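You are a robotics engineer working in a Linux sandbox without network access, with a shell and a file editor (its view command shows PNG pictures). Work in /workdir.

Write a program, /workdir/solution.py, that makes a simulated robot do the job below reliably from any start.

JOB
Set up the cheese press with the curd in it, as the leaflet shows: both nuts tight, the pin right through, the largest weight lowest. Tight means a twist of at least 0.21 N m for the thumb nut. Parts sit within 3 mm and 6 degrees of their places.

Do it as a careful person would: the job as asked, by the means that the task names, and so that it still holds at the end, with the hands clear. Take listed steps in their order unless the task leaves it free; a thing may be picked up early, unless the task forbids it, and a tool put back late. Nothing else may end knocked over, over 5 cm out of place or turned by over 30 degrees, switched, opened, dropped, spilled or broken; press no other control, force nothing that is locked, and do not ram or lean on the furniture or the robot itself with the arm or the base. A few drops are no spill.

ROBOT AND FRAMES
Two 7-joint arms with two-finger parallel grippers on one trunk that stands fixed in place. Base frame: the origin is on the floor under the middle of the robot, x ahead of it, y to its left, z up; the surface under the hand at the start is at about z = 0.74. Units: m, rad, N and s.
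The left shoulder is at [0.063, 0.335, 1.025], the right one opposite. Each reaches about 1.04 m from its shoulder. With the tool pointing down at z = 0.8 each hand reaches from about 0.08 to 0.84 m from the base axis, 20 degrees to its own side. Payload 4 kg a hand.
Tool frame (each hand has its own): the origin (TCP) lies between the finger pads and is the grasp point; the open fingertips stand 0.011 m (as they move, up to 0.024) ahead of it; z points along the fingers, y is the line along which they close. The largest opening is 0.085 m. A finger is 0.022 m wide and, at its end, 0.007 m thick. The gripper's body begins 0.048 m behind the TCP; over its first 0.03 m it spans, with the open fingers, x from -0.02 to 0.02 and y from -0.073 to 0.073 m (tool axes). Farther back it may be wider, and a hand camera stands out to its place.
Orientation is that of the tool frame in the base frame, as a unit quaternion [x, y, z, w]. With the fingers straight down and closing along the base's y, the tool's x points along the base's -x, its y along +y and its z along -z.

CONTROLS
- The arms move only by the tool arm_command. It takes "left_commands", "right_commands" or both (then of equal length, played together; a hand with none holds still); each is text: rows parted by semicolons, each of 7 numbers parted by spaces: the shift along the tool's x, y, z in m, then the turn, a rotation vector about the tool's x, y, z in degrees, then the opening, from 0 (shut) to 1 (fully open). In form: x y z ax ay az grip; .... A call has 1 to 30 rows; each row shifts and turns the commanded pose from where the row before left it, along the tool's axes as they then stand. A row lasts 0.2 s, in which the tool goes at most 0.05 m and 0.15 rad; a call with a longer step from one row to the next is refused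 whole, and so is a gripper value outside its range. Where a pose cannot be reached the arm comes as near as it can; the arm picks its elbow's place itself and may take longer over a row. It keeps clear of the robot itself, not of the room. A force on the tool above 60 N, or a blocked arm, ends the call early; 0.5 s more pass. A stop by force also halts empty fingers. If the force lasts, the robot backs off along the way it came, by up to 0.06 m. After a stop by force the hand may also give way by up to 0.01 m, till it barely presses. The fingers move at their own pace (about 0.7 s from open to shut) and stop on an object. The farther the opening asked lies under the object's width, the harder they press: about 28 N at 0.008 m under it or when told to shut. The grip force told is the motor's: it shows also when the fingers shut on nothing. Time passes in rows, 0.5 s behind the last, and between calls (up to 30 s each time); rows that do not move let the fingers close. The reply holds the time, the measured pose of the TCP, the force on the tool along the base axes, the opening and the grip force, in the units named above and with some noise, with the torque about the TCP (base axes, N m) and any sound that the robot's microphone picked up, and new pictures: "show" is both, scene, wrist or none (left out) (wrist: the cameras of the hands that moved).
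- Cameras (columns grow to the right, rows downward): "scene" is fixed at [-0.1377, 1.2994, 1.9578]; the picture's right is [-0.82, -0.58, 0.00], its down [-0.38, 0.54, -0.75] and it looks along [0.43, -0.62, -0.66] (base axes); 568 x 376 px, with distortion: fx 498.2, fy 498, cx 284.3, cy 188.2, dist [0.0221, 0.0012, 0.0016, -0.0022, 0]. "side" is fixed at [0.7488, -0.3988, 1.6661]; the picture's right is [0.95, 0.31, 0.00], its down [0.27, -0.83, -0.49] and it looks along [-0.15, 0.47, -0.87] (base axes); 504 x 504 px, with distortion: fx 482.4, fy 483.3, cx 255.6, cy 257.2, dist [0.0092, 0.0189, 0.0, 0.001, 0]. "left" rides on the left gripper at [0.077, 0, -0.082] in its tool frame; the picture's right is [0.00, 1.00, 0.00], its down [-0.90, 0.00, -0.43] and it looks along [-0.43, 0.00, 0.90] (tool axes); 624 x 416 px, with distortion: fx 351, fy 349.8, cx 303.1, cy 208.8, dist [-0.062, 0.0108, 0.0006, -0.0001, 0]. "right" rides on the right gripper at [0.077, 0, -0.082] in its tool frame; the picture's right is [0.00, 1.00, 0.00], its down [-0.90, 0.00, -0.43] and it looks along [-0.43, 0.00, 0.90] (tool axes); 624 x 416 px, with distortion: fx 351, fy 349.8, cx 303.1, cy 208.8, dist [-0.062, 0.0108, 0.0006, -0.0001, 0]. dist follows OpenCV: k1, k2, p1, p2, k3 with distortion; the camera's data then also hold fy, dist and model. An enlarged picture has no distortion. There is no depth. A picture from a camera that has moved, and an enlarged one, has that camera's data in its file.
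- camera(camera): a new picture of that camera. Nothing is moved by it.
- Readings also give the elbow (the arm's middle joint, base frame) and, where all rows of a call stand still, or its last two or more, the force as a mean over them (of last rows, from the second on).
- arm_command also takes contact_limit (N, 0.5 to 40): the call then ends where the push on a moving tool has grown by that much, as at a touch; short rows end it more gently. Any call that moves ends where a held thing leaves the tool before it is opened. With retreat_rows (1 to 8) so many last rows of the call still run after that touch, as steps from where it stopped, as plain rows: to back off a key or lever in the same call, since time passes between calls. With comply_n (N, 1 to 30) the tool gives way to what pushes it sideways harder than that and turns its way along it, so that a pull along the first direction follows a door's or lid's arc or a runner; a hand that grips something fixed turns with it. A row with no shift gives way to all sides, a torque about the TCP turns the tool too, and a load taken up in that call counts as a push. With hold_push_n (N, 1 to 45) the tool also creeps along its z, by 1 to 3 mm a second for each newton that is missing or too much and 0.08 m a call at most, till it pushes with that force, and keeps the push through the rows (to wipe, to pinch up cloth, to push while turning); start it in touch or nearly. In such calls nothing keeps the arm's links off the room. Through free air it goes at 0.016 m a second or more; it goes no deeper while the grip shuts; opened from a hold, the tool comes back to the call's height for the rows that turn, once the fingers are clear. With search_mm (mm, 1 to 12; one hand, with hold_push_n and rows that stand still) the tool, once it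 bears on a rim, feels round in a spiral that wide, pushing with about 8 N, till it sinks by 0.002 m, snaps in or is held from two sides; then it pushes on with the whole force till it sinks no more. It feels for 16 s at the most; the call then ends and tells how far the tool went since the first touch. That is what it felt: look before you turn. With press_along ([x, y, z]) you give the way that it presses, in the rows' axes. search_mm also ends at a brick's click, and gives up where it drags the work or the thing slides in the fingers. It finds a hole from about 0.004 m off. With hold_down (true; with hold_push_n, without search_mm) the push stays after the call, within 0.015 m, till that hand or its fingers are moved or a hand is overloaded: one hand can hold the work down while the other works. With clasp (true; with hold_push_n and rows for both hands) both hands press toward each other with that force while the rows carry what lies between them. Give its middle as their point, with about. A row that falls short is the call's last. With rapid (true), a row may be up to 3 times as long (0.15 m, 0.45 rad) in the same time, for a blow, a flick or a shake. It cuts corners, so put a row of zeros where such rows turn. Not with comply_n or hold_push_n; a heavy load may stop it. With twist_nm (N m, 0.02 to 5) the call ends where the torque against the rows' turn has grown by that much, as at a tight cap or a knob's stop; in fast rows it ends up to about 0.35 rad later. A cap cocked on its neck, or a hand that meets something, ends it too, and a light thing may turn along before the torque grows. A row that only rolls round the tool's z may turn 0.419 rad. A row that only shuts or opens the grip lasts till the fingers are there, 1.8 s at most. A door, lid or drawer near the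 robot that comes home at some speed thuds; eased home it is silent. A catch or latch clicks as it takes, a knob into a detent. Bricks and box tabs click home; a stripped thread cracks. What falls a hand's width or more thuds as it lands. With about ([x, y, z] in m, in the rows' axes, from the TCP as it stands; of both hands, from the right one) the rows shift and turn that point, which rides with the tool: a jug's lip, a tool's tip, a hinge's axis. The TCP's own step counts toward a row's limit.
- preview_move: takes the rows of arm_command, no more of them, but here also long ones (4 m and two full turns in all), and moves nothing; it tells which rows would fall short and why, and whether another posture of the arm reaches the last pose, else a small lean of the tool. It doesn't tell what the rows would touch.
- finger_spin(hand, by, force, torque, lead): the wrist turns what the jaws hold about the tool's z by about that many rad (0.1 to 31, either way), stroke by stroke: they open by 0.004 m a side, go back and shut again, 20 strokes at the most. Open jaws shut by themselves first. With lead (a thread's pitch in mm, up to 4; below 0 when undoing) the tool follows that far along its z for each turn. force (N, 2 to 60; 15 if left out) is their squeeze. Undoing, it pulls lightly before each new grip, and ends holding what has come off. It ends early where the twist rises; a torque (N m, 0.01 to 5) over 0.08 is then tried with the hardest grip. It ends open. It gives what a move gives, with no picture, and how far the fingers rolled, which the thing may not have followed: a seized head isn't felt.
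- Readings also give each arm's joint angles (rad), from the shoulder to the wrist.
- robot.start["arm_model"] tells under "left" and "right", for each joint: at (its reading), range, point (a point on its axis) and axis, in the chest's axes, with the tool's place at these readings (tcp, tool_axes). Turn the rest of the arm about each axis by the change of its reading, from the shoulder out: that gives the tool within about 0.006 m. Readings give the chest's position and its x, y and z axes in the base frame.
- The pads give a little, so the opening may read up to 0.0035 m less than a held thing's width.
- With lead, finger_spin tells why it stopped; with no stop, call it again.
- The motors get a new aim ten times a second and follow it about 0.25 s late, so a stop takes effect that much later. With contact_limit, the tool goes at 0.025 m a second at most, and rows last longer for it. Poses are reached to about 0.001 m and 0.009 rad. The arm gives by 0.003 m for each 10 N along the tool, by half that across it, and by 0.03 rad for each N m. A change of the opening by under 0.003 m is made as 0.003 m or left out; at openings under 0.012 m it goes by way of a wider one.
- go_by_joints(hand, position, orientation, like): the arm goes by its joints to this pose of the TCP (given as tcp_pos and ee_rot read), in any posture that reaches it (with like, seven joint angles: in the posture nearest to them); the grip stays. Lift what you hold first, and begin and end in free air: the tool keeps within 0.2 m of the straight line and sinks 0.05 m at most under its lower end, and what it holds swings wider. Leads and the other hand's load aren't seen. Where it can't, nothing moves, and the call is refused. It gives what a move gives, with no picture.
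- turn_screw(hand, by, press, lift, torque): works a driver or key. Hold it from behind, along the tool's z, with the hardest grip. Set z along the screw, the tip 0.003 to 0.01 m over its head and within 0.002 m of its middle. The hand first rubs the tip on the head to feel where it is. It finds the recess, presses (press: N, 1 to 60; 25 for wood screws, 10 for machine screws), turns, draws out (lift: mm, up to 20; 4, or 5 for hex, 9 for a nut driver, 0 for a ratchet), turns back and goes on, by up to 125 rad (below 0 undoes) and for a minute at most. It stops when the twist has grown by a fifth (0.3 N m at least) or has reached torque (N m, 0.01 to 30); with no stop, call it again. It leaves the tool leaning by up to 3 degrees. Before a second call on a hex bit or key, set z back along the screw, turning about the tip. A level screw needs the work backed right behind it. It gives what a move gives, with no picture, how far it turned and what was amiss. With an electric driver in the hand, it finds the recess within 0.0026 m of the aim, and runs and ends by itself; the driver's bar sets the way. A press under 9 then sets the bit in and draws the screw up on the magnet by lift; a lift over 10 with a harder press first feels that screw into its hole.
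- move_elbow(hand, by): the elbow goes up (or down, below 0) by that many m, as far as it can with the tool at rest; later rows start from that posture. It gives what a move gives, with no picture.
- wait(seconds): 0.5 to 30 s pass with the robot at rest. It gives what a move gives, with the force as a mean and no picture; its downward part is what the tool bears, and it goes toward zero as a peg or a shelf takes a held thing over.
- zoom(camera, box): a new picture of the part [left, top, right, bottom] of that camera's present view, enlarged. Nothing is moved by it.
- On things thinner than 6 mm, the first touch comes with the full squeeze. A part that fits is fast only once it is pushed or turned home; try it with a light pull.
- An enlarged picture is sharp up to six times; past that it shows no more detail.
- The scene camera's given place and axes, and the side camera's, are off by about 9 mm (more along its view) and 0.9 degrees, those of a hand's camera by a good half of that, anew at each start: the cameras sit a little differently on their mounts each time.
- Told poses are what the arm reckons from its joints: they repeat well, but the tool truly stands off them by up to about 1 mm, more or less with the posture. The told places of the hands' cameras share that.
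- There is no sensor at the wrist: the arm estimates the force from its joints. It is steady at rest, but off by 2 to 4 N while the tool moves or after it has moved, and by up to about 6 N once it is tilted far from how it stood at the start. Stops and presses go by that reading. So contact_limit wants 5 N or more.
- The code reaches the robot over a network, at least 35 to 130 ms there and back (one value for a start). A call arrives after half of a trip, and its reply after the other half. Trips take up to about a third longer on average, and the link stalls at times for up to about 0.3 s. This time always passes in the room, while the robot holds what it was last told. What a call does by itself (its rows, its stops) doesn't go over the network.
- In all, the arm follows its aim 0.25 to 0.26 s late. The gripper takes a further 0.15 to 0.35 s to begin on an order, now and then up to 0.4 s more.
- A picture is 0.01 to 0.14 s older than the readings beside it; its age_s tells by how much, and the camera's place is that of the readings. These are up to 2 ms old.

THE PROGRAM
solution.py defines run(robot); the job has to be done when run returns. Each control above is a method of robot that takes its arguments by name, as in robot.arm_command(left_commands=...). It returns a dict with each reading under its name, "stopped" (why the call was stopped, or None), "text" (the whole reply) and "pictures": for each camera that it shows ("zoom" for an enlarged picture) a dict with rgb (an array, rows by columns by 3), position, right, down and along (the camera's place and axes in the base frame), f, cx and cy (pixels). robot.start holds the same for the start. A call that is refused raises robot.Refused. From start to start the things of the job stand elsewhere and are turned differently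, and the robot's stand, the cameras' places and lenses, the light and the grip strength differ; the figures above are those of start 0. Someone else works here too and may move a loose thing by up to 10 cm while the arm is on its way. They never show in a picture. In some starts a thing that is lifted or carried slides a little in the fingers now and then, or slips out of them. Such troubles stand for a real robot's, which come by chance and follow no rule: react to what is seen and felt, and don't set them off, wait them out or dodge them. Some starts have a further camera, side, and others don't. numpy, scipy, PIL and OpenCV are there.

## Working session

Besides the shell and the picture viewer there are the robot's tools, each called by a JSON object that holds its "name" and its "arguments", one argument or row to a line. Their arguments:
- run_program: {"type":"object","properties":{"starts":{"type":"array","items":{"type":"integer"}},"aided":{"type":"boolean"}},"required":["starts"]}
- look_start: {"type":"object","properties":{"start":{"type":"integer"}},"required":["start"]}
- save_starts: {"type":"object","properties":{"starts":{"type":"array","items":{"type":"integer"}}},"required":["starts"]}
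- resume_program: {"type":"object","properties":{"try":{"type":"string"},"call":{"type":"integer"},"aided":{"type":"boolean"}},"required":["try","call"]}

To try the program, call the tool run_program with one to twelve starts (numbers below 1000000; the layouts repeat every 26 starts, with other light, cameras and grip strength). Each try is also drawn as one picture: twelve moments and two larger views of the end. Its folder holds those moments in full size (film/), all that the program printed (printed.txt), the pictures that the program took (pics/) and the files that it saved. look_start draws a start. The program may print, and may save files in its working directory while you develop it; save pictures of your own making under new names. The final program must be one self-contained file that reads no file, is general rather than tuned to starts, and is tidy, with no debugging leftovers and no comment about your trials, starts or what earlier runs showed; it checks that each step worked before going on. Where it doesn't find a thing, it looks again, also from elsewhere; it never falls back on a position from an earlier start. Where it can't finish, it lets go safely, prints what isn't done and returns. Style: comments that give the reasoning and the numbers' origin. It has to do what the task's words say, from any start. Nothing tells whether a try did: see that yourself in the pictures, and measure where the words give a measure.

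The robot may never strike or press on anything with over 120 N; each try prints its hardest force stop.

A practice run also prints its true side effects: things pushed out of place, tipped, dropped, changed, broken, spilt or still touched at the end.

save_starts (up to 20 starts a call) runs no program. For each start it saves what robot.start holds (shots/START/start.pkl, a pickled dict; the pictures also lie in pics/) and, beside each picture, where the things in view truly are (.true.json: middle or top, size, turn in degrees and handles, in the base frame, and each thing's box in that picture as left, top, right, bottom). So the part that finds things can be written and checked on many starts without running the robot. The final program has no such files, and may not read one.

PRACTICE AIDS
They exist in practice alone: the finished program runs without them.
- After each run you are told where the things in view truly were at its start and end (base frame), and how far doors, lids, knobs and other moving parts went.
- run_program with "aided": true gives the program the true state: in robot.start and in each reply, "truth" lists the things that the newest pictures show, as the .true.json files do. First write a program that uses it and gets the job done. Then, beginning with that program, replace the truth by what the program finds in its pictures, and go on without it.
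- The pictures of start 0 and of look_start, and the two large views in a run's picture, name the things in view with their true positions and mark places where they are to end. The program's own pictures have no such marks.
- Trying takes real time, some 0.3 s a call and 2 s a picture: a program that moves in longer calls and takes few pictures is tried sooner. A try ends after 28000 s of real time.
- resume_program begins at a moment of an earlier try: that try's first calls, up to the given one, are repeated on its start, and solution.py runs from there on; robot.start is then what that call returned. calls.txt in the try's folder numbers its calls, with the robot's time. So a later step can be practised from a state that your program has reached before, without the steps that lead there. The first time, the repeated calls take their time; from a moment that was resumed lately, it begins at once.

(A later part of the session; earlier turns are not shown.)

```bash
cd /workdir; cat src/50_plan.py src/60_bench.py
```

```text
# ---------------------------------------------------------------- choosing a grip

TABLE_TOP = (Shape().box((300, 1200), (-750, 750), (-30, 0), edges=False), level(Z * TABLE))
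OVER_POSTS = TABLE + 0.17  # a carried part passes over the studs with its underside at this height

Grip = collections.namedtuple("Grip", "hand held take put cost")  # held is the part's pose in the tool frame


def pinch(part, spot, lean, flipped, downs):
    """The tool's pose in the part's frame, as deep as the fingertips may go.

    downs holds pairs of a direction in the part's frame and how far the fingertips may pass the spot that way.
    """
    along = spin(Y * lean) @ part.down
    across = np.cross(Y, along)
    # A leaning pad is moved sideways so that its lower corner, which reaches deepest, covers the spot.
    aside = -np.clip(across @ downs[-1][0] * 14 * MM, -6 * MM, 6 * MM) if part.down[2] else 0
    past = min(12 * MM, *((dip - aside * (across @ down) - 11 * MM * abs(across @ down)) / max(along @ down, 0.3)
                          for down, dip in downs))
    sign = -1 if flipped else 1
    origin = spot + (past - fingertip(part.width)) * along + aside * across
    return frame(origin, np.c_[sign * across, sign * Y, along])


def alike(name, pose):
    """Poses of a part that cannot be told from this one; for a lying round part, those with y level."""
    if name not in ROUND:
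        return [pose]
    if abs(pose[2, 2]) > 0.9:
        return [pose @ level(0, turn) for turn in np.arange(24) * 15 * DEG]
    return [pose @ level(0, math.atan2(-pose[2, 1], -pose[2, 0]) + turn) for turn in (0, math.pi)]


def crowding(tool, opening, others):
    """What it costs to bring the open hand to a pose from above; infinite where it would touch something."""
    shape = hand_shape(round(opening / MM), 2)
    if clearance(shape, tool, others, 2 * MM) < 1.2 * MM:
        return math.inf
    # Lifted a little, the hand is clear of what lies under it and only its neighbours count.
    return 3 * (1 - clearance(shape, shifted(tool, 8 * MM * Z), others, 7 * MM) / (7 * MM)) ** 2


def best_grip(hands, name, start, goals, others, seated=True, limit=math.inf):
    """The hand and grip that take a part from where it lies to one of some poses at the least cost."""
    part, shape = PARTS[name], SHAPES[name]
    starts = alike(name, start)
    floor = apply(start, shape.wires)[:, 2].min()
    leans = np.arange(-90, 91, 7.5) * DEG
    options = []
    for (rank, spot), lean, flipped in itertools.product(enumerate(part.spots), leans, (False, True)):
        if abs(lean) > part.lean or (flipped and name in ROUND and part.down[2] and not spot[1]):
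            continue
        # A lying part has its own down, which limits the fingertips as well.
        for group in [starts] if abs(start[2, 2]) > 0.9 else [[pose] for pose in starts]:
            downs = [(-group[0][2, :3], apply(group[0], spot)[2] - floor - 2.3 * MM), (part.down, part.dip)]
            tool = pinch(part, spot, lean, flipped, downs)
            for hand in hands:
                ends = [[(pose, *effort(hand, pose @ tool, rise(pose))) for pose in poses] for poses, rise in (
                    (group, lambda pose: 0.07 * Z), (goals, lambda pose: way_out(part, pose, seated)))]
                takes, puts = ([end for end in side if end[1] < math.inf] for side in ends)
                for (take, take_cost, take_roll), (put, put_cost, put_roll) in itertools.product(takes, puts):
                    cost = take_cost + put_cost + 0.4 * rank + 0.25 * (take_roll - put_roll) ** 2
                    options.append((cost, hand, tool, take, put))

    known = {}

    def crowded(pose, tool, back=0 * Z):
        key = (id(pose), id(tool), back.any())
        if key not in known:
            known[key] = crowding(shifted(pose @ tool, back), part.opening, [*others, (shape, shifted(pose, back))])
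        return known[key]

    best = Grip(None, None, None, None, limit)
    for cost, hand, tool, take, put in sorted(options, key=lambda option: option[0]):
        if cost >= best.cost:
            break
        cost += crowded(take, tool)
        if cost < best.cost:
            cost += crowded(put, tool, -put[:3, :3] @ part.way * part.early * seated)
        if cost < best.cost:
            best = Grip(hand, inverse(tool), take, put, cost)
    return best


def way_out(part, pose, seated):
    """The shift from a part's place to the farthest point of its way there."""
    if not seated:
        return 0.07 * Z
    back = -pose[:3, :3] @ part.way * (part.depth + 0.01)
    return back + Z * max(OVER_POSTS - pose[2, 3] - back[2], 0.015)


def effort(hand, tool, rise):
    """What a tool pose and the way to it cost an arm, and the roll that it asks."""
    if tool[2, 2] > -math.cos(56 * DEG):
        return math.inf, 0
    # With the camera on the upper side it looks down on the work and stays clear of the table.
    lean = math.acos(min(1.0, -tool[2, 2])) * (1 if tool[2, 0] > -0.01 else 1.4)
    cost = (lean / (20 * DEG)) ** 2 + max(hand.strain(tool), hand.strain(shifted(tool, rise)))
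    return cost, hand.posture(tool).roll
# ---------------------------------------------------------------- the bench

AREA = ((0.28, -0.7), (1.15, 0.75))  # what of the table the arms can reach or come near
# Large things are sought first, since their edges would mislead the search for small ones.
SOUGHT = ["base", "leaflet", "rail", "arm", "dish", "mould", "saucer", "curd", "follower", "holder", "large weight",
          "middle weight", "plunger", "first nut", "second nut", "small weight", "pin"]
OBSTACLES = {"leaflet", "holder", "saucer"}


def resting(name, turn=None, floor=TABLE):
    """The pose of a thing that lies turned on a level floor."""
    pose = frame(turn=turn)
    return shifted(pose, Z * (floor - apply(pose, SHAPES[name].wires)[:, 2].min()))


def lying(slope=0):
    """The turn that lays a round thing on its side, with its z rising by a slope in degrees."""
    return spin(Y * (90 - slope) * DEG)


def rests(name):
    """The ways in which a thing may be lying at the start."""
    if name == "leaflet":
        return [frame(Z * (TABLE + 11 * MM), spin(-Y * 55 * DEG))]
    if name == "curd":
        return [resting(name, floor=TABLE + 5 * MM)]  # on its saucer
    if name == "pin":  # on the table, leaning on its holder, or in its cradle
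        return [resting(name, lying()), resting(name, lying(20)), resting(name, lying(), TABLE + 12.5 * MM)]
    return [resting(name)]


def upright(pose):
    return abs(pose[2, 2]) > 0.995


def sliding(name, pose, shift, turn):
    """The freedom of a thing that stands on something level; one that lies or leans may also rise and dip."""
    shifts, turns = [X * shift, Y * shift], [] if name in ROUND and upright(pose) else [Z * turn]
    if name in PARTS and not upright(pose):
        shifts.append(Z * 3 * MM)
        turns.append(unit(np.cross(Z, pose[:3, 2])) * 6 * DEG)
    return Freedom(shifts, turns, SHAPES[name].middle)


class Bench:
    """The hands and what they know of the things on the table."""

    def __init__(self, robot):
        self.hands = [Hand(robot, side) for side in ("left", "right")]
        self.poses = {}  # of all things that are not in a hand

    def others(self, *but):
        return [(SHAPES[name], pose) for name, pose in self.poses.items() if name not in but]

    # ------------------------------------------------------------ getting about

    def room(self, hand, tool, enough):
        """How near the hand and its load would come to anything."""
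        others = [TABLE_TOP, *self.others()]
        least = clearance(hand_shape(round(hand.width / MM), 0), tool, others, enough)
        return min(least, clearance(hand.load[0], tool @ hand.load[1], others, enough)) if hand.load else least

    def travel(self, hand, goal):
        """Go to a pose straight up, across and straight down, no higher than it takes to pass everything."""
        margin = 18 * MM
        at, angle = hand.between(hand.pose, goal)
        count = math.ceil(max(gap(hand.pose, goal) / 0.02, angle / 0.1, 1))
        poses, lifts = [at(k / count) for k in range(count + 1)], np.zeros(count + 1)
        for k, pose in enumerate(poses):
            while (room := self.room(hand, shifted(pose, Z * lifts[k]), margin)) < margin:
                lifts[k] += max(margin - room, 8 * MM)
        lifts = ndimage.maximum_filter1d(lifts, 3)
        for a, b in itertools.combinations(range(count + 1), 2):  # no dips between two heights
            lifts[a:b + 1] = np.maximum(lifts[a:b + 1], np.linspace(lifts[a], lifts[b], b - a + 1))
        way = [shifted(pose, Z * lift) for pose, lift in zip(poses, lifts)]
        stopped = hand.move(way[0], *way[:1] * bool(lifts[0]), *way[1:-1][::-1][1::2][::-1], way[-1], goal, step=0.048)
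        if stopped or gap(hand.pose, goal) > 6 * MM:
            raise Trouble(f"the {hand.side} hand did not get through: {stopped or hand.reply['text'][-300:]}")

    def park(self, hand):
        if gap(hand.pose, hand.home) > 0.02:
            self.travel(hand, hand.home)

    def use(self, hand):
        """One arm works at a time."""
        for other in self.hands:
            if other is not hand:
                self.park(other)

    def vantage(self, hand, tool, marks):
        """A pose, turned like a tool pose, from which the camera sees most of some points close up."""
        best, best_score = None, -math.inf
        for distance, pitch, side in itertools.product((0.165, 0.2, 0.25, 0.3), (19, 10, 28), (0, -14, 14)):
            ray = unit([-math.tan(pitch * DEG), math.tan(side * DEG), 1])
            pose = frame(marks.mean(0) - tool[:3, :3] @ (hand.mount[:3, 3] + distance * ray), tool[:3, :3])
            handicap = distance + abs(pitch - 19) / 300 + abs(side) / 300
            if 1 - handicap < best_score or hand.strain(pose) == math.inf:
                continue
            screens = [*self.others(), (hand.fingers(), pose), *([(hand.load[0], pose @ hand.load[1])] if hand.load else [])]
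            pixels = hand.pixels(pose, marks)[0]
            seen = in_sight(apply(pose, hand.mount[:3, 3]), marks + 3 * MM * Z, screens, MM)
            score = np.mean(seen & ((pixels > 20) & (pixels < hand.picture_size - 20)).all(1)) - handicap
            if score > best_score and self.room(hand, pose, 20 * MM) >= 20 * MM:
                best, best_score = pose, score
        if best is None:
            raise Trouble(f"the {hand.side} camera has no place to look from")
        return best

    # ------------------------------------------------------------ finding things

    def overhead(self, hand, x, y, height):
        """Bring the camera over a place, looking as nearly straight down as is easy for the arm."""
        def tool(pitch):
            camera = frame((x + height * math.tan(pitch), y, TABLE + height), spin(Y * pitch) @ np.c_[-Y, -X, -Z])
            return camera @ inverse(hand.mount)

        self.use(hand)
        self.travel(hand, tool(min(np.arange(-25, 26, 5) * DEG, key=lambda pitch: hand.strain(tool(pitch)) + abs(pitch))))

    def find(self, name, views, ways, area=AREA):
        """The best fit of a thing to the pictures, among the given ways of lying."""
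        shape, known = SHAPES[name], self.others(name, "saucer")
        # The curd stands on its saucer and the pin may lie on its holder, so these must not explain them away.
        edges = [(view, *unexplained(view, self.others(name, "saucer", "holder" if name == "pin" else name)))
                 for view in views]
        if name == "pin" and (head := red_spot(views)) is not None:
            area = (head[:2] - 0.04, head[:2] + 0.04)
        if name == "leaflet":  # it stands behind the base
            area = ((self.poses["base"][0, 3] + 0.1, area[0][1]), area[1])
        fits = []
        for rest in ways:
            for guess in votes(edges, shape, rest, area, name in ROUND and upright(rest), 5):
                freedom = sliding(name, guess, 8 * MM, 3 * DEG)
                pose = locate([(view, shape) for view in views], guess, freedom, known, 1).pose
                # Pictures from far apart disagree by a millimetre or two, so each is scored by itself.
                scores = [refine([(view, shape)], pose, Freedom([X * MM, Y * MM]), known, (2, 1.5, 1.2)) for view in views]
                seen = sum(score.seen for score in scores)
                fits.append(Fit(pose, sum(score.support * score.seen for score in scores) / (seen + 60), seen))
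        return max(fits, key=lambda fit: fit.support, default=Fit(None, 0.0, 0))

    def survey(self):
        """Eight pictures from 0.44 m up cover the table so that each place shows in several."""
        views = []
        for hand in self.hands:
            side = np.sign(hand.shoulder[1])
            for x, y in ((0.47, 0.43), (0.73, 0.43), (0.73, 0.14), (0.47, 0.14)):
                self.overhead(hand, x, side * y + 0.03, 0.44)
                views.append(hand.picture())
        for name in SOUGHT:
            fit = self.find(name, views, rests(name))
            trace("survey", name, fit)
            if fit.support > 0.4:
                self.poses[name] = fit.pose

    def measure(self, name, view, shift, turn=5 * DEG, extra=()):
        """Correct a thing's pose by a close picture; tell whether it is seen there."""
        pose = self.poses[name]
        fit = locate([(view, SHAPES[name])], pose, sliding(name, pose, shift, turn), [*self.others(name), *extra])
        trace("measure", name, fit, pose, view, [*self.others(name), *extra])
        if fit.support > 0.5 and fit.seen > 25:
            self.poses[name] = fit.pose
        return self.poses[name] is fit.pose
```

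```bash
cd /workdir; cat src/70_job.py; cat dev/x_job.py dev/x_exp.py dev/log.py dev/trace.py dev/b dev/build.sh dev/rs.py
```

```text
# ---------------------------------------------------------------- the job

def seat_of(bench, name):
    part = PARTS[name]
    return bench.poses[part.on] @ part.seat


def keep_turn(name, pose, like):
    """The pose among those that look the same which is turned most like another."""
    if name not in ROUND:
        return pose
    change = pose[:3, :3].T @ like[:3, :3]
    return pose @ level(0, math.atan2(change[1, 0] - change[0, 1], change[0, 0] + change[1, 1]))


def plan(bench, name):
    """The grip for a part's next move, and whether that move ends on its seat."""
    start, goals = bench.poses[name], alike(name, seat_of(bench, name))
    others = [TABLE_TOP, *bench.others(name)]
    direct = best_grip(bench.hands, name, start, goals, others)
    best, limit = direct, direct.cost - 5  # setting it down on the way has to be worth the trouble
    if limit > 0:
        for stop in stops(bench, name):
            onward = best_grip(bench.hands, name, stop, goals, others, True, limit)
            if onward.hand:
                first = best_grip(bench.hands, name, start, alike(name, stop), others, False, limit - onward.cost)
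                if first.hand:
                    best, limit = first, first.cost + onward.cost
    if not best.hand:
        raise Trouble(f"neither hand can get at the {name}")
    return best, best is direct


def stops(bench, name):
    """Free places on the table, in the middle of the arms' reach, where a part can be set down."""
    shape, others = SHAPES[name], bench.others(name)
    rest = resting(name, lying() if name == "pin" else None)
    rest = shifted(rest, -apply(rest, shape.middle) * [1, 1, 0])
    middle = np.array([0.5, bench.poses["base"][1, 3]])
    places = sorted(itertools.product(np.arange(0.4, 0.66, 0.02), np.arange(-0.3, 0.42, 0.02)),
                    key=lambda place: np.linalg.norm(place - middle))
    for yaw in [0] if name in ROUND and upright(rest) else np.arange(12) * 30 * DEG:
        for place in places:
            pose = level([*place, 0], yaw) @ rest
            if (bench.table.find_simplex(apply(pose, shape.wires[::5])[:, :2]) >= 0).all() \
                    and clearance(shape, pose, others, 30 * MM) >= 30 * MM:
                yield pose
                break


def in_hand(hand, name, view, others):
    """Measure how a part lies between the pads; it can slide along them and swing about the closing line."""
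    shape, held = hand.load
    tool = hand.pose
    pivot = apply(inverse(held), Z * (fingertip(hand.width) - 5 * MM))
    x, y, z = tool[:3, :3].T
    slight = Freedom([x * MM, y * MM, z * MM], [y * DEG, x * DEG], pivot)
    wide = Freedom([x * 8 * MM, z * 8 * MM], [y * 14 * DEG], pivot)
    fit = refine([(view, shape)], tool @ held, slight, others, (8, 6, 4, 3, 2, 1.5, 1.2))
    slid = refine([(view, shape)], locate([(view, shape)], tool @ held, wide, others).pose, slight, others)
    fit = slid if slid.support > fit.support + 0.03 else fit
    trace("held", name, fit, tool @ held, view, others, tool)
    if fit.support < 0.4:
        raise Trouble(f"the {name} is not seen between the fingers")
    hand.load = (shape, inverse(tool) @ fit.pose)


def pick(bench, name, grip):
    hand, part, shape = grip.hand, PARTS[name], SHAPES[name]

    def tool():
        return keep_turn(name, bench.poses[name], grip.take) @ inverse(grip.held)

    def look(shift):
        if not bench.measure(name, hand.look(apply(bench.poses[name], shape.wires[::5]), shift), shift):
            raise Trouble(f"the {name} is not where it was")

    bench.use(hand)
    hand.grip(part.opening)
    top = shape.wires[apply(bench.poses[name], shape.wires)[:, 2] > apply(bench.poses[name], shape.middle)[2]]
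    bench.travel(hand, bench.vantage(hand, tool(), apply(bench.poses[name], top[::7])))
    look(10 * MM)
    above = 22 * MM
    while bench.room(hand, shifted(tool(), above * Z), 12 * MM) < 12 * MM and above < 60 * MM:
        above += 4 * MM
    bench.travel(hand, shifted(tool(), above * Z))
    look(4 * MM)
    stopped = hand.move(shifted(tool(), (above - 6 * MM) * Z), tool(), step=4 * MM, contact_limit=7)
    if stopped:
        hand.move(shifted(hand.pose, above * Z))
        raise Trouble(f"the fingers met something beside the {name}")
    hand.settle(tool(), 0.6 * MM)
    trace("at", name, hand, tool())
    held = inverse(hand.pose) @ keep_turn(name, bench.poses[name], grip.take)
    held[1, 3] = grip.held[1, 3]  # the pads centre it
    if name == "curd":
        hand.grip(part.width - 7 * MM)
        hand.note(hand.robot.wait(seconds=1.5))
        shape = curd_shape(hand.width / MM + 1.3)
    else:
        hand.grip(part.width - 12 * MM)
    trace("shut", name, hand, tool())
    if name != "curd" and not -5 * MM < hand.width - part.width < 2.5 * MM:
        hand.grip(part.opening)
        raise Trouble(f"the fingers did not close on the {name}")
    if hand.move(shifted(hand.pose, 25 * MM * Z), step=8 * MM):
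        hand.grip(part.opening)
        raise Trouble(f"the {name} did not come up")
    hand.load = (shape, held)
    del bench.poses[name]


def let_go(bench, name, hand):
    bench.poses[name] = hand.pose @ hand.load[1]
    hand.load = None
    hand.grip(PARTS[name].opening)


def slide_in(hand, goal, way):
    """Go on to a pose with care, slowest at first and at last; tell how far short of it a touch came."""
    length = (goal[:3, 3] - hand.pose[:3, 3]) @ way
    left, poses = length, []
    while left > 0:
        left = max(left - (2 * MM if length - left < 9 * MM or left < 7 * MM else 5 * MM), 0)
        poses.append(shifted(goal, -left * way))
    hand.play(poses + [goal], contact_limit=7)
    return (goal[:3, 3] - hand.pose[:3, 3]) @ way


def set_down(bench, name, grip):
    hand = grip.hand
    bench.travel(hand, shifted(grip.put, 25 * MM * Z) @ inverse(hand.load[1]))
    in_hand(hand, name, hand.look(apply(hand.pose @ hand.load[1], hand.load[0].wires[::5]), 8 * MM), bench.others())
    slide_in(hand, shifted(grip.put, -MM * Z) @ inverse(hand.load[1]), -Z)
    let_go(bench, name, hand)
    bench.poses[name] = grip.put


def put_in(bench, name, grip):
    hand, part = grip.hand, PARTS[name]

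    def seat():
        return keep_turn(name, seat_of(bench, name), grip.put)

    def way():
        return seat()[:3, :3] @ part.way

    def tool(back):
        return shifted(seat(), -back * way()) @ inverse(hand.load[1])

    def look(shift):
        marks = apply(bench.poses[part.on], part.marks)
        carried = apply(hand.pose @ hand.load[1], hand.load[0].wires[::5])
        view = hand.look(np.vstack([marks, carried]), 8 * MM)
        in_hand(hand, name, view, bench.others())
        if shift and not bench.measure(part.on, view, shift, 2 * DEG, [(hand.load[0], hand.pose @ hand.load[1])]):
            raise Trouble(f"the {part.on} is not where it was")

    bench.travel(hand, bench.vantage(hand, tool(0), apply(bench.poses[part.on], part.marks)))
    look(5 * MM)
    bench.travel(hand, tool(part.depth + 12 * MM))
    look(0)
    hand.move(tool(part.depth + 4 * MM), step=4 * MM)
    hand.settle(tool(part.depth + 4 * MM))
    trace("over", name, hand, tool(part.depth + 4 * MM))
    if "nut" in name:
        return screw_on(bench, name, hand, tool)
    goal = tool(part.early or -1 * MM)
    short = slide_in(hand, goal, way())
    trace("in", name, hand, goal, short)
    if short > 3 * MM:
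        raise Trouble(f"the {name} stuck {short / MM:.0f} mm short of its seat")
    let_go(bench, name, hand)
    bench.poses[name] = seat()


def check(bench, name, hand):
    shape = SHAPES[name]
    hand.move(shifted(hand.pose, 45 * MM * Z), step=0.015)
    view = hand.look(apply(bench.poses[name], shape.wires[::5]), 8 * MM)
    if not bench.measure(name, view, 3 * MM, 2 * DEG):
        print(name, "not seen on its seat")


def assemble(bench, name):
    for _ in range(3):
        grip, direct = plan(bench, name)
        trace("plan", name, grip, direct)
        try:
            pick(bench, name, grip)
        except Trouble as trouble:
            print(trouble)
            continue
        if direct:
            put_in(bench, name, grip)
            return check(bench, name, grip.hand)
        set_down(bench, name, grip)


def begin(robot):
    bench = Bench(robot)
    for hand in bench.hands:
        hand.calibrate()
        hand.move(shifted(hand.pose, 0.05 * Z))
        hand.unwind(hand.home)
    bench.survey()
    bench.table = Delaunay(np.vstack([apply(pose, shape.wires)[:, :2] for shape, pose in bench.others()]))
    return bench
def snapshot(bench, robot, name):
    import pickle, copy
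    keys = ('mount', 'told_mount', 'opening', 'lens', 'picture_size', 'shoulder', 'roll_sign', 'home', 'heading_sign')
    _T.setdefault('snaps', {})[name] = dict(call=robot.offset + len(robot.log), bench={k: copy.deepcopy(v) for k, v in vars(bench).items() if k not in ('hands', 'robot')},
        hands=[{**{k: getattr(h, k) for k in keys}, 'side': h.side, 'load': h.load and (([n for n, s in SHAPES.items() if s is h.load[0]] + ['curd'])[0], h.load[1])} for h in bench.hands], mem=copy.deepcopy(_T.get('mem')))
    pickle.dump(_T['snaps'], open('snaps.pkl', 'wb'))

def restore(robot):
    import pickle
    name, s = pickle.load(open('/workdir/dev/resume.pkl', 'rb'))
    bench = Bench.__new__(Bench); vars(bench).update(s['bench']); bench.hands = []; bench.robot = robot
    for d in s['hands']:
        h = Hand.__new__(Hand); vars(h).update(d); h.robot = robot; h.note(robot.start)
        h.load = d['load'] and (SHAPES[d['load'][0]], d['load'][1]); bench.hands.append(h)
    robot.offset = s['call']; _T['mem'] = s.get('mem')
    return bench, name

def run(robot):
    robot = _T['robot'] = Log(robot)
    try:
        names = list(PARTS)
        if robot.start.get('pictures') and robot.start['time'] < 0.05:
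            bench = begin(robot)
        else:
            bench, name = restore(robot)
            if name not in names:
                return experiment(bench, name)
            names = names[names.index(name):]
        for name in names:
            snapshot(bench, robot, name)
            assemble(bench, name)
    except Trouble as e:
        print('TROUBLE', e)
    finally:
        robot.save()
def screw_on(bench, name, hand, tool):
    _T['mem'] = (name, hand.side, tool(0))
    snapshot(bench, _T['robot'], 'screw ' + name)
    raise Trouble('nut')

def experiment(bench, name):
    name, side, seat = _T['mem']; hand = [h for h in bench.hands if h.side == side][0]
    def show(tag):
        print(tag, f"t{hand.reply['time']:.0f}", np.round((hand.pose - seat)[:3, 3] / MM, 1), f"yaw {wrap(yaw_of(hand.pose) - yaw_of(bench.poses['base'])) / DEG:.1f}", 'F', hand.force, 'T', hand.torque, f'w{hand.width / MM:.1f} {hand.squeeze:.0f}', hand.reply['stopped'] or '', [l for l in hand.reply['text'].split('\n') if not l.startswith(('left', 'right', 'chest', 'time', 'stopped'))] or '')
    nut = seat @ hand.load[1]; hand.load = None; hand.opening = 37 * MM
    def height():
        view = hand.look(apply(nut, SHAPES[name].wires[::5]), 8 * MM)
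        f = locate([(view, SHAPES[name])], nut, Freedom([Z * 6 * MM, X * .5 * MM, Y * .5 * MM]), bench.others()); trace('measure', name, f, nut, view, bench.others())
    mid = turned(seat, -Z * wrap(yaw_of(seat) - yaw_of(bench.poses['base']), math.pi), seat[:3, 3])
    def at(a, z): return shifted(turned(mid, Z * a * DEG, mid[:3, 3]), Z * z * MM)
    for k in range(5):
        hand.move(at(45, 0.3)); hand.settle(at(45, 0.3)); height()
        hand.grip(15 * MM); show('shut')
        o = []
        for j in range(1, 16):
            hand.play([at(45 - 6 * j, 0.3)] * 2)
            o.append(f"{wrap(yaw_of(hand.pose) - yaw_of(mid)) / DEG:.0f}:{hand.torque[2]:.2f}/{hand.width / MM:.1f}" + ('S' if 'sound' in hand.reply['text'] or 'heard' in hand.reply['text'] else ''))
            if hand.torque[2] > 0.75: break
        print(' '.join(o)); show('end')
        big = hand.torque[2] > 0.75
        hand.grip(37 * MM); show('open')
        if big: break
    height()
    hand.move(shifted(hand.pose, 0.05 * Z))

class Log:
    """Development only: records every call and reply."""
    def __init__(self, robot):
        self._r = robot; self.start = robot.start; self.Refused = robot.Refused; self.log = []; self.offset = 0
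    def __getattr__(self, name):
        f = getattr(self._r, name)
        def call(**kw):
            try:
                r = f(**kw)
            except self._r.Refused as e:
                self.log.append((name, kw, {'refused': str(e)})); raise
            d = dict(r)
            if d.get('pictures'):
                d['pictures'] = {c: {k: (v if k != 'rgb' else cv2.imencode('.jpg', v, [cv2.IMWRITE_JPEG_QUALITY, 97, cv2.IMWRITE_JPEG_SAMPLING_FACTOR, cv2.IMWRITE_JPEG_SAMPLING_FACTOR_444])[1]) for k, v in p.items()} for c, p in d['pictures'].items()}
            self.log.append((name, kw, d))
            return r
        return call
    def save(self):
        import pickle
        pickle.dump({'start': self.start, 'log': self.log}, open('log.pkl', 'wb'))
_T = {'n': 0, 'robot': None}
def trace(kind, name, *a):
    f1 = lambda v: '[' + ' '.join(f'{x:.1f}' for x in v) + ']'
    R = _T['robot']; pre = f"#{R.offset + len(R.log)} {kind} {name}:"
    if kind == 'survey':
        f = a[0]; print(pre, f'{f.support:.2f} {f.seen}', f1(f.pose[:3, 3] / MM), f'yaw {yaw_of(f.pose) / DEG:.0f} tilt {tilt_of(f.pose) / DEG:.0f}')
    elif kind in ('measure', 'held'):
        f, guess, view, others = a[:4]; B = a[4][:3, :3].T if kind == 'held' else np.eye(3); c = SHAPES[name].middle
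        print(pre, f'{f.support:.2f} {f.seen}', f1(B @ (apply(f.pose, c) - apply(guess, c)) / MM), f1(B @ turn_of(f.pose @ inverse(guess)) / DEG), f'z {f.pose[2, 3] / MM - 740:.1f} tilt {tilt_of(f.pose) / DEG:.1f}')
        im = view.rgb[:, :, ::-1].copy(); _, px, an = outline(view, SHAPES[name], f.pose, others)
        if len(px) and len(view.edgels[0]):
            off, far, _ = matches(view, px, an)
            for (x, y), d, o in zip(px, far, off):
                cv2.circle(im, (int(x * 16), int(y * 16)), 16, (0, 255, 0) if d < 4 and abs(o) < 1.5 else (255, 0, 255), -1, cv2.LINE_AA, 4)
        cv2.putText(im, f'{pre} {f.support:.2f}', (4, 16), 0, .55, (0, 0, 255), 2)
        _T['n'] += 1; cv2.imwrite(f"t{_T['n']:03d}_{R.offset + len(R.log)}_{kind}_{name.replace(' ', '')}.jpg", im)
    elif kind == 'plan':
        g = a[0]; T = g.put @ inverse(g.held); K = g.take @ inverse(g.held)
        print(pre, g.hand.side, 'direct' if a[1] else 'relay', f'cost {g.cost:.1f} lean {math.acos(min(1, -T[2, 2])) / DEG:.0f}', 'take', f1(np.array(g.hand.posture(K))[[0,4,5]] / [MM, DEG, DEG]), 'put', f1(np.array(g.hand.posture(T))[[0,4,5]] / [MM, DEG, DEG]))
    else:
        h, goal = a[:2]
        print(pre, f"t {h.reply['time']:.0f} off", f1((h.pose - goal)[:3, 3] / MM), f1(turn_of(h.pose @ inverse(goal)) / DEG), 'F', f1(h.force), f'w {h.width / MM:.1f} sq {h.squeeze:.0f}', h.reply['stopped'] or '', *[f'{x / MM:.1f}' for x in a[2:]])
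#!/bin/bash
/workdir/dev/build.sh dev/log.py dev/trace.py dev/x_job.py dev/x_exp.py
#!/bin/bash
# build.sh [extra files]: concatenates src (and dev-only extras) into solution.py
cd /workdir
python - "$@" <<'P'
import sys,glob
open('solution.py','w').write('\n\n\n'.join(open(f).read().strip('\n') for f in sorted(glob.glob('src/*.py'))+sys.argv[1:]).replace('\n\n\n# ------','\n\n\n# ------')+'\n')
P
python -m py_compile solution.py && wc -l solution.py
import sys,pickle,glob
run=glob.glob(f'/workdir/runs/{sys.argv[1]}*')[0]
S=pickle.load(open(run+'/snaps.pkl','rb'))
if len(sys.argv)<3: print({k:v['call'] for k,v in S.items()})
else:
    pickle.dump((sys.argv[2],S[sys.argv[2]]),open('/workdir/dev/resume.pkl','wb')); print('resume',run.split('/')[-1],'call',S[sys.argv[2]]['call'])
```

```bash
cd /workdir; cat runs/024_start19/printed.txt; echo; cat runs/024_start2/printed.txt | head -60; cat dev/t_plan.py dev/lg.py dev/tg.py dev/ld.py
```

```text
#25 survey base: 0.81 4140 [589.9 88.7 740.0] yaw -89 tilt 0
#25 survey leaflet: 0.69 483 [776.7 92.3 751.0] yaw -3 tilt 55
#25 survey rail: 0.84 2408 [422.4 50.8 740.0] yaw -86 tilt 0
#25 survey arm: 0.82 2282 [479.3 184.0 740.0] yaw -90 tilt 0
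#25 survey dish: 0.64 2639 [430.6 299.0 740.0] yaw 0 tilt 0
#25 survey mould: 0.65 1623 [508.2 432.6 740.0] yaw 0 tilt 0
#25 survey saucer: 0.55 648 [646.9 330.5 740.0] yaw 0 tilt 0
#25 survey curd: 0.56 1501 [646.8 330.9 745.0] yaw 0 tilt 0
#25 survey follower: 0.78 951 [725.2 498.3 740.0] yaw 0 tilt 0
#25 survey holder: 0.67 3082 [651.3 -209.7 740.0] yaw -90 tilt 0
#25 survey large weight: 0.67 1624 [593.4 -369.6 740.0] yaw 0 tilt 0
#25 survey middle weight: 0.65 1037 [557.0 -238.2 740.0] yaw 0 tilt 0
#25 survey plunger: 0.74 499 [721.9 68.5 740.0] yaw 0 tilt 0
#25 survey first nut: 0.74 1207 [569.9 -130.8 740.0] yaw 0 tilt 0
#25 survey second nut: 0.67 630 [359.7 80.4 740.0] yaw 0 tilt 0
#25 survey small weight: 0.68 684 [467.9 -287.7 740.0] yaw 0 tilt 0
#25 survey pin: 0.37 713 [752.3 -259.9 748.0] yaw 12 tilt 88
#25 plan dish: left direct cost 0.6 lean 0 take [418.3 29.5 -107.6] put [627.2 59.7 -113.7]
#29 measure dish: 0.62 974 [0.0 -0.6 0.0] [0.0 0.0 0.0] z 0.0 tilt 0.0
#31 measure dish: 0.70 821 [-0.1 0.2 0.0] [0.0 0.0 0.0] z 0.0 tilt 0.0
#34 at dish: t 86 off [-0.1 0.5 -0.2] [0.1 0.1 -0.1] F [-0.1 -1.3 1.3] w 14.4 sq 0 
#35 shut dish: t 87 off [-0.1 0.5 -0.3] [-0.0 0.2 -0.2] F [-0.2 -1.1 1.3] w 3.1 sq 18 
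#38 held dish: 0.84 685 [0.1 0.0 0.9] [-0.0 1.3 0.0] z 82.3 tilt 1.2
#38 measure base: 0.88 360 [1.7 -0.7 0.0] [0.0 0.0 -0.1] z 0.0 tilt 0.0
#40 held dish: 0.80 620 [0.1 0.0 0.0] [-0.2 -0.1 0.0] z 30.8 tilt 0.3
#44 over dish: t 99 off [-0.2 0.2 -0.3] [0.2 -0.2 -0.2] F [0.2 0.1 -0.5] w 3.1 sq 18 
#45 in dish: t 100 off [-0.0 -0.5 0.6] [-0.0 0.2 0.3] F [-0.2 0.4 2.6] w 3.1 sq 18  0.6
#48 measure dish: 0.69 710 [0.2 -0.1 0.0] [0.0 0.0 0.0] z 15.0 tilt 0.0
#48 plan mould: left direct cost 0.0 lean 0 take [466.1 37.8 27.9] put [592.0 56.3 34.6]
#51 measure mould: 0.83 782 [-0.4 -0.4 0.0] [0.0 0.0 0.0] z 0.0 tilt 0.0
#53 measure mould: 0.78 796 [0.2 -0.3 0.0] [0.0 0.0 0.0] z 0.0 tilt 0.0
#55 at mould: t 117 off [0.4 -0.0 0.2] [0.0 0.1 -0.1] F [0.2 -0.7 1.5] w 81.1 sq 0 
#56 shut mould: t 118 off [0.3 0.1 0.3] [0.0 0.1 -0.1] F [0.2 -0.7 1.7] w 66.7 sq 22 
#59 held mould: 0.72 444 [0.0 0.0 -0.6] [-0.1 -0.1 -0.0] z 120.9 tilt 0.2
#59 measure dish: 0.92 760 [-0.1 -1.0 0.0] [0.0 0.0 0.0] z 15.0 tilt 0.0
#61 held mould: 0.71 437 [0.1 -0.1 -0.6] [0.2 0.1 0.0] z 37.0 tilt 0.4
#65 over mould: t 129 off [0.3 -0.9 -0.9] [0.5 -0.1 -0.2] F [0.0 -1.1 0.8] w 66.7 sq 22 
#66 in mould: t 131 off [0.2 0.5 2.1] [-0.2 -0.1 -0.0] F [-0.6 -0.6 4.3] w 66.7 sq 22  2.1
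#69 measure mould: 0.81 708 [0.2 0.5 0.0] [0.0 0.0 0.0] z 19.0 tilt 0.0
#69 plan curd: left direct cost 0.0 lean 0 take [591.8 54.5 -59.9] put [592.4 56.5 -55.5]
#72 measure curd: 0.86 377 [-0.2 -0.6 0.0] [0.0 0.0 0.0] z 5.0 tilt 0.0
#74 measure curd: 0.83 387 [-0.5 -0.0 0.0] [0.0 0.0 0.0] z 5.0 tilt 0.0
#78 at curd: t 147 off [-0.1 0.2 0.1] [-0.0 0.3 0.0] F [0.3 -0.9 1.1] w 72.2 sq 0 
#80 shut curd: t 151 off [0.0 0.0 1.0] [0.2 -0.1 0.0] F [-0.2 -0.8 3.2] w 49.9 sq 3 
#83 held curd: 0.80 369 [-0.7 0.0 1.4] [0.3 -0.5 -0.0] z 137.1 tilt 0.6
#83 measure mould: 0.64 708 [0.1 0.1 0.0] [0.0 0.0 0.0] z 19.0 tilt 0.0
#85 held curd: 0.67 369 [0.0 0.1 -0.1] [0.0 -0.1 0.0] z 88.3 tilt 0.3
#89 over curd: t 163 off [0.2 0.3 -0.1] [-0.0 -0.3 -0.1] F [-0.2 -0.5 0.5] w 49.5 sq 2 
#90 in curd: t 166 off [0.0 -0.1 0.4] [0.1 0.2 -0.1] F [-0.3 -0.2 1.8] w 49.5 sq 2  0.4
#93 measure curd: 0.93 202 [0.2 0.2 0.0] [0.0 0.0 0.0] z 24.0 tilt 0.0
#93 plan follower: left direct cost 0.2 lean 0 take [689.0 71.5 74.2] put [598.6 60.5 79.5]
#96 measure follower: 0.94 434 [-0.5 -1.1 0.0] [0.0 0.0 0.0] z 0.0 tilt 0.0
#98 measure follower: 0.92 393 [0.2 -0.1 0.0] [0.0 0.0 0.0] z 0.0 tilt 0.0
#102 at follower: t 181 off [0.6 -0.3 0.0] [0.0 0.0 -0.0] F [-0.4 -0.9 0.1] w 42.5 sq 0 
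#103 shut follower: t 182 off [0.6 -0.3 0.0] [0.0 0.0 -0.0] F [-0.3 -0.9 0.1] w 25.7 sq 22 
#106 held follower: 0.83 276 [-0.2 -0.0 -0.3] [-0.1 -0.3 0.0] z 139.3 tilt 0.6
#106 measure mould: 0.63 708 [-0.0 0.0 0.0] [0.0 0.0 0.0] z 19.0 tilt 0.0
#108 held follower: 0.89 276 [0.1 -0.0 -0.1] [0.2 0.1 0.0] z 88.8 tilt 0.3
#112 over follower: t 194 off [-0.3 -0.3 0.1] [-0.2 0.2 -0.1] F [0.3 -0.4 0.2] w 25.7 sq 22 
#113 in follower: t 196 off [0.3 0.1 0.1] [-0.0 -0.1 -0.1] F [-1.0 -1.1 2.9] w 25.7 sq 22  0.1
#116 measure follower: 0.93 420 [0.4 0.0 0.0] [0.0 0.0 0.0] z 66.0 tilt 0.0
#116 plan rail: left direct cost 0.0 lean 0 take [429.7 30.0 53.0] put [589.0 62.9 69.1]
#119 measure rail: 0.86 359 [0.7 -0.2 0.0] [0.0 0.0 -0.2] z 0.0 tilt 0.0
#121 measure rail: 0.85 279 [0.1 0.7 0.0] [0.0 0.0 -0.1] z 0.0 tilt 0.0
#125 at rail: t 211 off [0.2 0.7 0.0] [-0.2 0.2 0.2] F [0.5 0.1 0.6] w 48.4 sq 0 
#126 shut rail: t 212 off [0.2 0.7 0.1] [-0.2 0.2 0.2] F [0.5 -0.1 1.5] w 32.0 sq 22 
#129 held rail: 0.79 165 [0.6 0.0 0.1] [-0.2 -0.2 0.0] z 260.1 tilt 0.5
#129 measure base: 0.84 611 [-0.8 0.5 0.0] [0.0 0.0 -0.0] z 0.0 tilt 0.0
#131 held rail: 0.79 165 [-0.0 -0.1 0.1] [-0.1 -0.2 0.0] z 156.0 tilt 0.1
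#132 over rail: t 220 off [-0.0 -0.0 0.3] [0.1 -0.0 0.1] F [-0.6 -1.1 1.1] w 32.0 sq 22 
#133 in rail: t 224 off [-0.2 -0.0 1.2] [0.1 -0.0 0.1] F [0.4 -0.2 2.6] w 32.0 sq 22  1.2
#136 measure rail: 0.81 306 [0.3 0.3 0.0] [0.0 0.0 0.1] z 115.0 tilt 0.0
#136 plan first nut: left direct cost 0.3 lean 0 take [688.9 70.5 47.9] put [587.1 64.1 40.7]
#139 measure first nut: 0.85 323 [1.1 -0.4 0.0] [0.0 0.0 0.0] z 0.0 tilt 0.0
#141 measure first nut: 0.85 325 [0.0 0.3 0.0] [0.0 0.0 0.0] z 0.0 tilt 0.0
#145 at first nut: t 238 off [0.1 -0.3 0.8] [0.2 -0.1 0.2] F [0.3 -0.9 0.3] w 39.8 sq 0 
#146 shut first nut: t 240 off [-0.2 0.7 -0.1] [0.2 -0.2 -0.3] F [0.0 -1.0 0.4] w 27.7 sq 22 
#149 held first nut: 0.80 287 [0.8 -0.1 -0.6] [0.3 -0.5 -0.0] z 218.1 tilt 0.5
#149 measure base: 0.83 150 [0.3 -0.2 0.0] [0.0 0.0 0.0] z 0.0 tilt 0.0
#151 held first nut: 0.84 287 [-0.0 -0.0 0.1] [-0.1 0.1 0.0] z 156.1 tilt 0.3
#155 over first nut: t 251 off [0.2 0.3 -0.5] [0.3 -0.3 -0.3] F [-0.2 -0.1 0.5] w 27.7 sq 22 
TROUBLE nut

#25 survey base: 0.86 4264 [685.9 56.8 740.0] yaw -92 tilt 0
#25 survey leaflet: 0.77 391 [893.1 57.2 751.0] yaw -1 tilt 55
#25 survey rail: 0.75 2422 [502.8 110.7 740.0] yaw 90 tilt 0
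#25 survey arm: 0.86 3491 [582.1 164.2 740.0] yaw -92 tilt 0
#25 survey dish: 0.75 3983 [618.6 290.0 740.0] yaw 0 tilt 0
#25 survey mould: 0.67 1725 [535.3 419.4 740.0] yaw 0 tilt 0
#25 survey saucer: 0.50 379 [761.1 323.5 740.0] yaw 0 tilt 0
#25 survey curd: 0.55 826 [760.9 323.8 745.0] yaw 0 tilt 0
#25 survey follower: 0.77 854 [875.0 458.3 740.0] yaw 0 tilt 0
#25 survey holder: 0.75 2566 [693.7 -236.4 740.0] yaw -95 tilt 0
#25 survey large weight: 0.70 1428 [574.7 -335.8 740.0] yaw 0 tilt 0
#25 survey middle weight: 0.70 1683 [543.3 -211.9 740.0] yaw 0 tilt 0
#25 survey plunger: 0.79 756 [836.4 -143.2 740.0] yaw 0 tilt 0
#25 survey first nut: 0.80 1308 [516.8 -143.1 740.0] yaw 0 tilt 0
#25 survey second nut: 0.73 797 [489.9 268.7 740.0] yaw 0 tilt 0
#25 survey small weight: 0.78 1027 [475.2 -249.8 740.0] yaw 0 tilt 0
#25 survey pin: 0.62 1179 [673.8 -293.1 751.9] yaw 33 tilt 80
#25 plan dish: left direct cost 0.6 lean 0 take [518.4 42.1 85.5] put [645.4 63.0 66.8]
#29 measure dish: 0.59 1066 [0.3 -0.0 0.0] [0.0 0.0 0.0] z 0.0 tilt 0.0
#31 measure dish: 0.67 838 [0.1 -0.0 0.0] [0.0 0.0 0.0] z 0.0 tilt 0.0
#32 at dish: t 85 off [0.0 0.3 0.0] [0.0 0.2 0.0] F [0.5 -1.1 0.3] w 13.6 sq 0 
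#33 shut dish: t 86 off [0.0 0.4 0.1] [0.0 0.2 0.0] F [0.4 -1.0 0.3] w 3.9 sq 22 
#36 held dish: 0.67 705 [-1.1 -0.1 0.6] [-0.3 -0.8 0.0] z 193.0 tilt 0.7
#36 measure base: 0.74 541 [-0.2 -0.0 0.0] [0.0 0.0 -0.1] z 0.0 tilt 0.0
#38 held dish: 0.70 654 [0.1 0.1 -0.1] [-0.5 0.0 -0.0] z 32.0 tilt 0.5
#42 over dish: t 100 off [-0.0 -0.1 -0.2] [0.1 0.2 -0.1] F [0.7 -0.7 -0.4] w 3.9 sq 22 
#43 in dish: t 101 off [-0.0 -0.5 1.1] [0.1 0.2 -0.1] F [0.7 -0.4 1.3] w 3.9 sq 22  1.1
#46 measure dish: 0.75 693 [-0.5 -0.8 0.0] [0.0 0.0 0.0] z 15.0 tilt 0.0
#46 plan mould: left direct cost 0.4 lean 8 take [460.4 31.9 43.9] put [658.6 61.8 40.3]
#49 measure mould: 0.97 594 [0.2 0.2 0.0] [0.0 0.0 0.0] z 0.0 tilt 0.0
#51 measure mould: 0.85 791 [0.2 -0.2 0.0] [0.0 0.0 0.0] z 0.0 tilt 0.0
#55 at mould: t 119 off [0.9 -0.1 -1.0] [-0.0 0.4 0.1] F [-0.4 -0.1 -0.3] w 81.2 sq 0 
#56 shut mould: t 120 off [0.9 -0.0 -1.0] [-0.0 0.4 0.1] F [-0.4 0.1 -0.3] w 66.5 sq 25 
#59 held mould: 0.73 456 [0.0 0.0 -0.4] [-0.2 -0.1 -0.0] z 114.6 tilt 0.2
#59 measure dish: 0.94 772 [0.2 -0.2 0.0] [0.0 0.0 0.0] z 15.0 tilt 0.0
#61 held mould: 0.71 457 [0.0 -0.2 0.0] [0.2 -0.0 0.0] z 35.1 tilt 0.2
#65 over mould: t 132 off [-0.2 -0.5 0.5] [0.1 -0.4 -0.4] F [0.2 0.5 -0.9] w 66.5 sq 25 
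#66 in mould: t 134 off [0.5 -0.0 1.3] [-0.1 0.0 0.1] F [-0.5 -0.5 3.5] w 66.5 sq 24  1.3
#69 measure mould: 0.78 708 [0.5 -0.1 0.0] [0.0 0.0 0.0] z 19.0 tilt 0.0
#69 plan curd: left direct cost 0.3 lean 8 take [670.3 61.9 31.2] put [653.3 59.7 24.6]
#72 measure curd: 0.86 347 [0.4 0.1 0.0] [0.0 0.0 0.0] z 5.0 tilt 0.0
#74 measure curd: 0.91 382 [0.3 -0.1 0.0] [0.0 0.0 0.0] z 5.0 tilt 0.0
#78 at curd: t 148 off [0.5 0.0 -0.9] [-0.0 0.4 0.0] F [1.0 0.4 -0.6] w 72.5 sq 0 
#80 shut curd: t 153 off [0.5 0.0 -0.7] [0.1 0.2 0.0] F [-0.5 -1.0 0.8] w 49.7 sq 3 
#83 held curd: 0.70 365 [-1.7 -0.0 5.3] [-0.1 0.5 -0.0] z 115.8 tilt 0.6
#83 measure mould: 0.70 692 [-0.2 -0.5 0.0] [0.0 0.0 0.0] z 19.0 tilt 0.0
#85 held curd: 0.67 362 [0.2 -0.0 -0.4] [0.0 -0.1 -0.0] z 89.8 tilt 0.1
#89 over curd: t 165 off [0.1 -0.8 0.7] [-0.1 -0.0 0.0] F [0.6 -0.2 0.1] w 49.2 sq 3 
#90 in curd: t 168 off [0.6 1.0 -0.4] [0.5 -0.1 0.1] F [0.8 1.0 -1.6] w 49.2 sq 3  -0.4
#93 measure curd: 0.64 202 [1.9 0.4 0.0] [0.0 0.0 0.0] z 24.0 tilt 0.0
#93 plan follower: left direct cost 4.2 lean 23 take [706.7 52.8 10.5] put [627.6 54.7 62.2]
#96 measure follower: 0.97 339 [0.8 0.4 0.0] [0.0 0.0 0.0] z 0.0 tilt 0.0
#98 measure follower: 0.83 375 [0.1 -0.2 0.0] [0.0 0.0 0.0] z 0.0 tilt 0.0
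#100 at follower: t 182 off [-0.4 -0.3 -0.1] [-0.1 0.1 0.1] F [0.0 -0.7 0.4] w 42.1 sq 0 
#101 shut follower: t 183 off [-0.3 -0.4 1.6] [-0.0 -0.3 0.2] F [-0.7 -0.3 2.4] w 26.0 sq 26 
#104 held follower: 0.76 309 [-1.1 0.0 1.1] [-0.0 -0.4 -0.0] z 117.2 tilt 0.6
#104 measure mould: 0.65 708 [0.1 0.4 0.0] [0.0 0.0 0.0] z 19.0 tilt 0.0
#106 held follower: 0.82 308 [-0.1 -0.0 0.0] [-0.0 -0.0 -0.0] z 90.0 tilt 0.2
#110 over follower: t 195 off [-0.5 -0.0 -0.4] [-0.1 -0.2 0.2] F [0.5 0.2 -1.7] w 26.0 sq 25 
#111 in follower: t 198 off [0.4 0.6 0.2] [-0.0 0.3 -0.4] F [0.8 0.2 -0.6] w 26.0 sq 25  0.2
exec(open('/workdir/dev/geo.py').read())
import time,sys
def layout(i):
    W={}; tr=sorted(truth(i),key=lambda t:-t['centre'][1]); nuts=['first nut','second nut']
    for t in tr:
        n=[k for k,v in TN.items() if v==t['name']][0]
        if 'nut' in n: n=nuts.pop(0)
        R=spin(Z*t['yaw']*DEG)
        if n=='pin':
            R=R@spin(X*t['tilt']*DEG)@np.c_[-Z,-X,Y]; W[n]=frame(np.array(t['centre'])-R@[0,0,.012],R)
            W[n][2,3]+=max(0,TABLE-apply(W[n],SHAPES[n].wires)[:,2].min())
        else:
            c=np.array(CENTRE.get(n,(0,0,0)))*MM*[1,1,0]; W[n]=frame(np.r_[t['centre'][:2],TABLE+.005*(n=='curd')]-R@c,R)
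    return W
class R: pass
if __name__=='__main__':
  for i in map(int,sys.argv[1:]) if len(sys.argv)>1 else range(26):
    r=R(); r.start=pickle.load(open(f'/workdir/shots/{i}/start.pkl','rb')); H=[Hand(r,s) for s in ('left','right')]
    W=layout(i); o=f'{i:2d}'; t0=time.time()
    for n,p in PARTS.items():
        seat=W[p.on]@p.seat
        g=best_grip(H,n,W[n],alike(n,seat),[TABLE_TOP]+[(SHAPES[k],v) for k,v in W.items() if k!=n])
        if g.hand: T=g.put@inverse(g.held); o+=f" {n[:3]} {g.hand.side[0].upper()}{math.acos(min(1,-T[2,2]))/DEG*np.sign(T[2,0]+.01):3.0f} {g.cost:4.1f}"
        else: o+=f" {n[:3]} ---------"
        W[n]=seat
    print(o,'%.0fs'%(time.time()-t0),flush=True)
import sys; sys.path.insert(0,'/workdir/dev')
from ld import *
import glob
run=glob.glob(f'/workdir/runs/{sys.argv[1]}*')[0]
d,p=load(sys.argv[1]); n=len(open(run+'/calls.txt').read().strip().split('\n')); off=n-len(d['log'])
a,b=int(sys.argv[2]),int(sys.argv[3])
for i,(name,kw,r) in enumerate(d['log']):
    c=i+1+off
    if not a<=c<=b: continue
    if 'time' not in r or name in('zoom','camera'): print(c,name,r.get('refused','')); continue
    s='right' if 'right_commands' in kw or kw.get('hand')=='right' else 'left'
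    if name=='wait' and len(sys.argv)>4: s=sys.argv[4]
    rows=kw.get(s+'_commands','').split(';'); o={k:v for k,v in kw.items() if 'commands' not in k}
    q=Rot.from_quat(r[s+'_ee_rot']).as_matrix()
    print(c,name,s[0],len(rows),'g%.1f'%(float(rows[-1].split()[-1])*85) if rows[0] else '',o or '',f"t{r['time']:.1f}",np.round(np.array(r[s+'_tcp_pos'])*1000,1),'yaw %.1f'%np.degrees(np.arctan2(q[1,0],q[0,0])),'F',r[s+'_ft_force'],'T',r[s+'_wrist_torque'],'w%.1f'%(r[s+'_gripper_width']*1000),r[s+'_grasp_force'],r['stopped'] or '',{k:v for k,v in r.items() if k not in('text','pictures','stopped','time') and not k.startswith(('left','right','chest'))} or '')
import sys,glob,cv2,numpy as np
run=glob.glob(f'/workdir/runs/{sys.argv[1]}*')[0]
fs=[]
for a in sys.argv[2:]:
    fs+=sorted(glob.glob(f'{run}/t{int(a):03d}_*.jpg')) if a.isdigit() else sorted(glob.glob(f'{run}/{a}'))
ims=[cv2.resize(cv2.imread(f),(624,416),interpolation=cv2.INTER_AREA) for f in fs]
cols=2 if len(ims)<=4 else 3
if cols==3: ims=[cv2.resize(i,(500,333),interpolation=cv2.INTER_AREA) for i in ims]
cols=min(cols,len(ims))
while len(ims)%cols: ims.append(np.zeros_like(ims[0]))
cv2.imwrite('/workdir/dev/v.png',np.vstack([np.hstack(ims[i:i+cols]) for i in range(0,len(ims),cols)])); print([f.split('/')[-1] for f in fs])
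import pickle, numpy as np, cv2
from scipy.spatial.transform import Rotation as Rot
def load(run):
    import glob
    d=pickle.load(open(glob.glob(f'/workdir/runs/{run}*/log.pkl')[0],'rb'))
    pics=[]; last=d['start']
    for i,(name,kw,r) in enumerate(d['log']):
        if 'left_tcp_pos' in r: last=r
        for c,p in (r.get('pictures') or {}).items():
            p=dict(p); p['rgb']=cv2.imdecode(p['rgb'],1); p['hand']=kw.get('camera',c); p['kind']=c; p['call']=i+1; p['read']=last; p['kw']=kw
            pics.append(p)
    return d,pics
```

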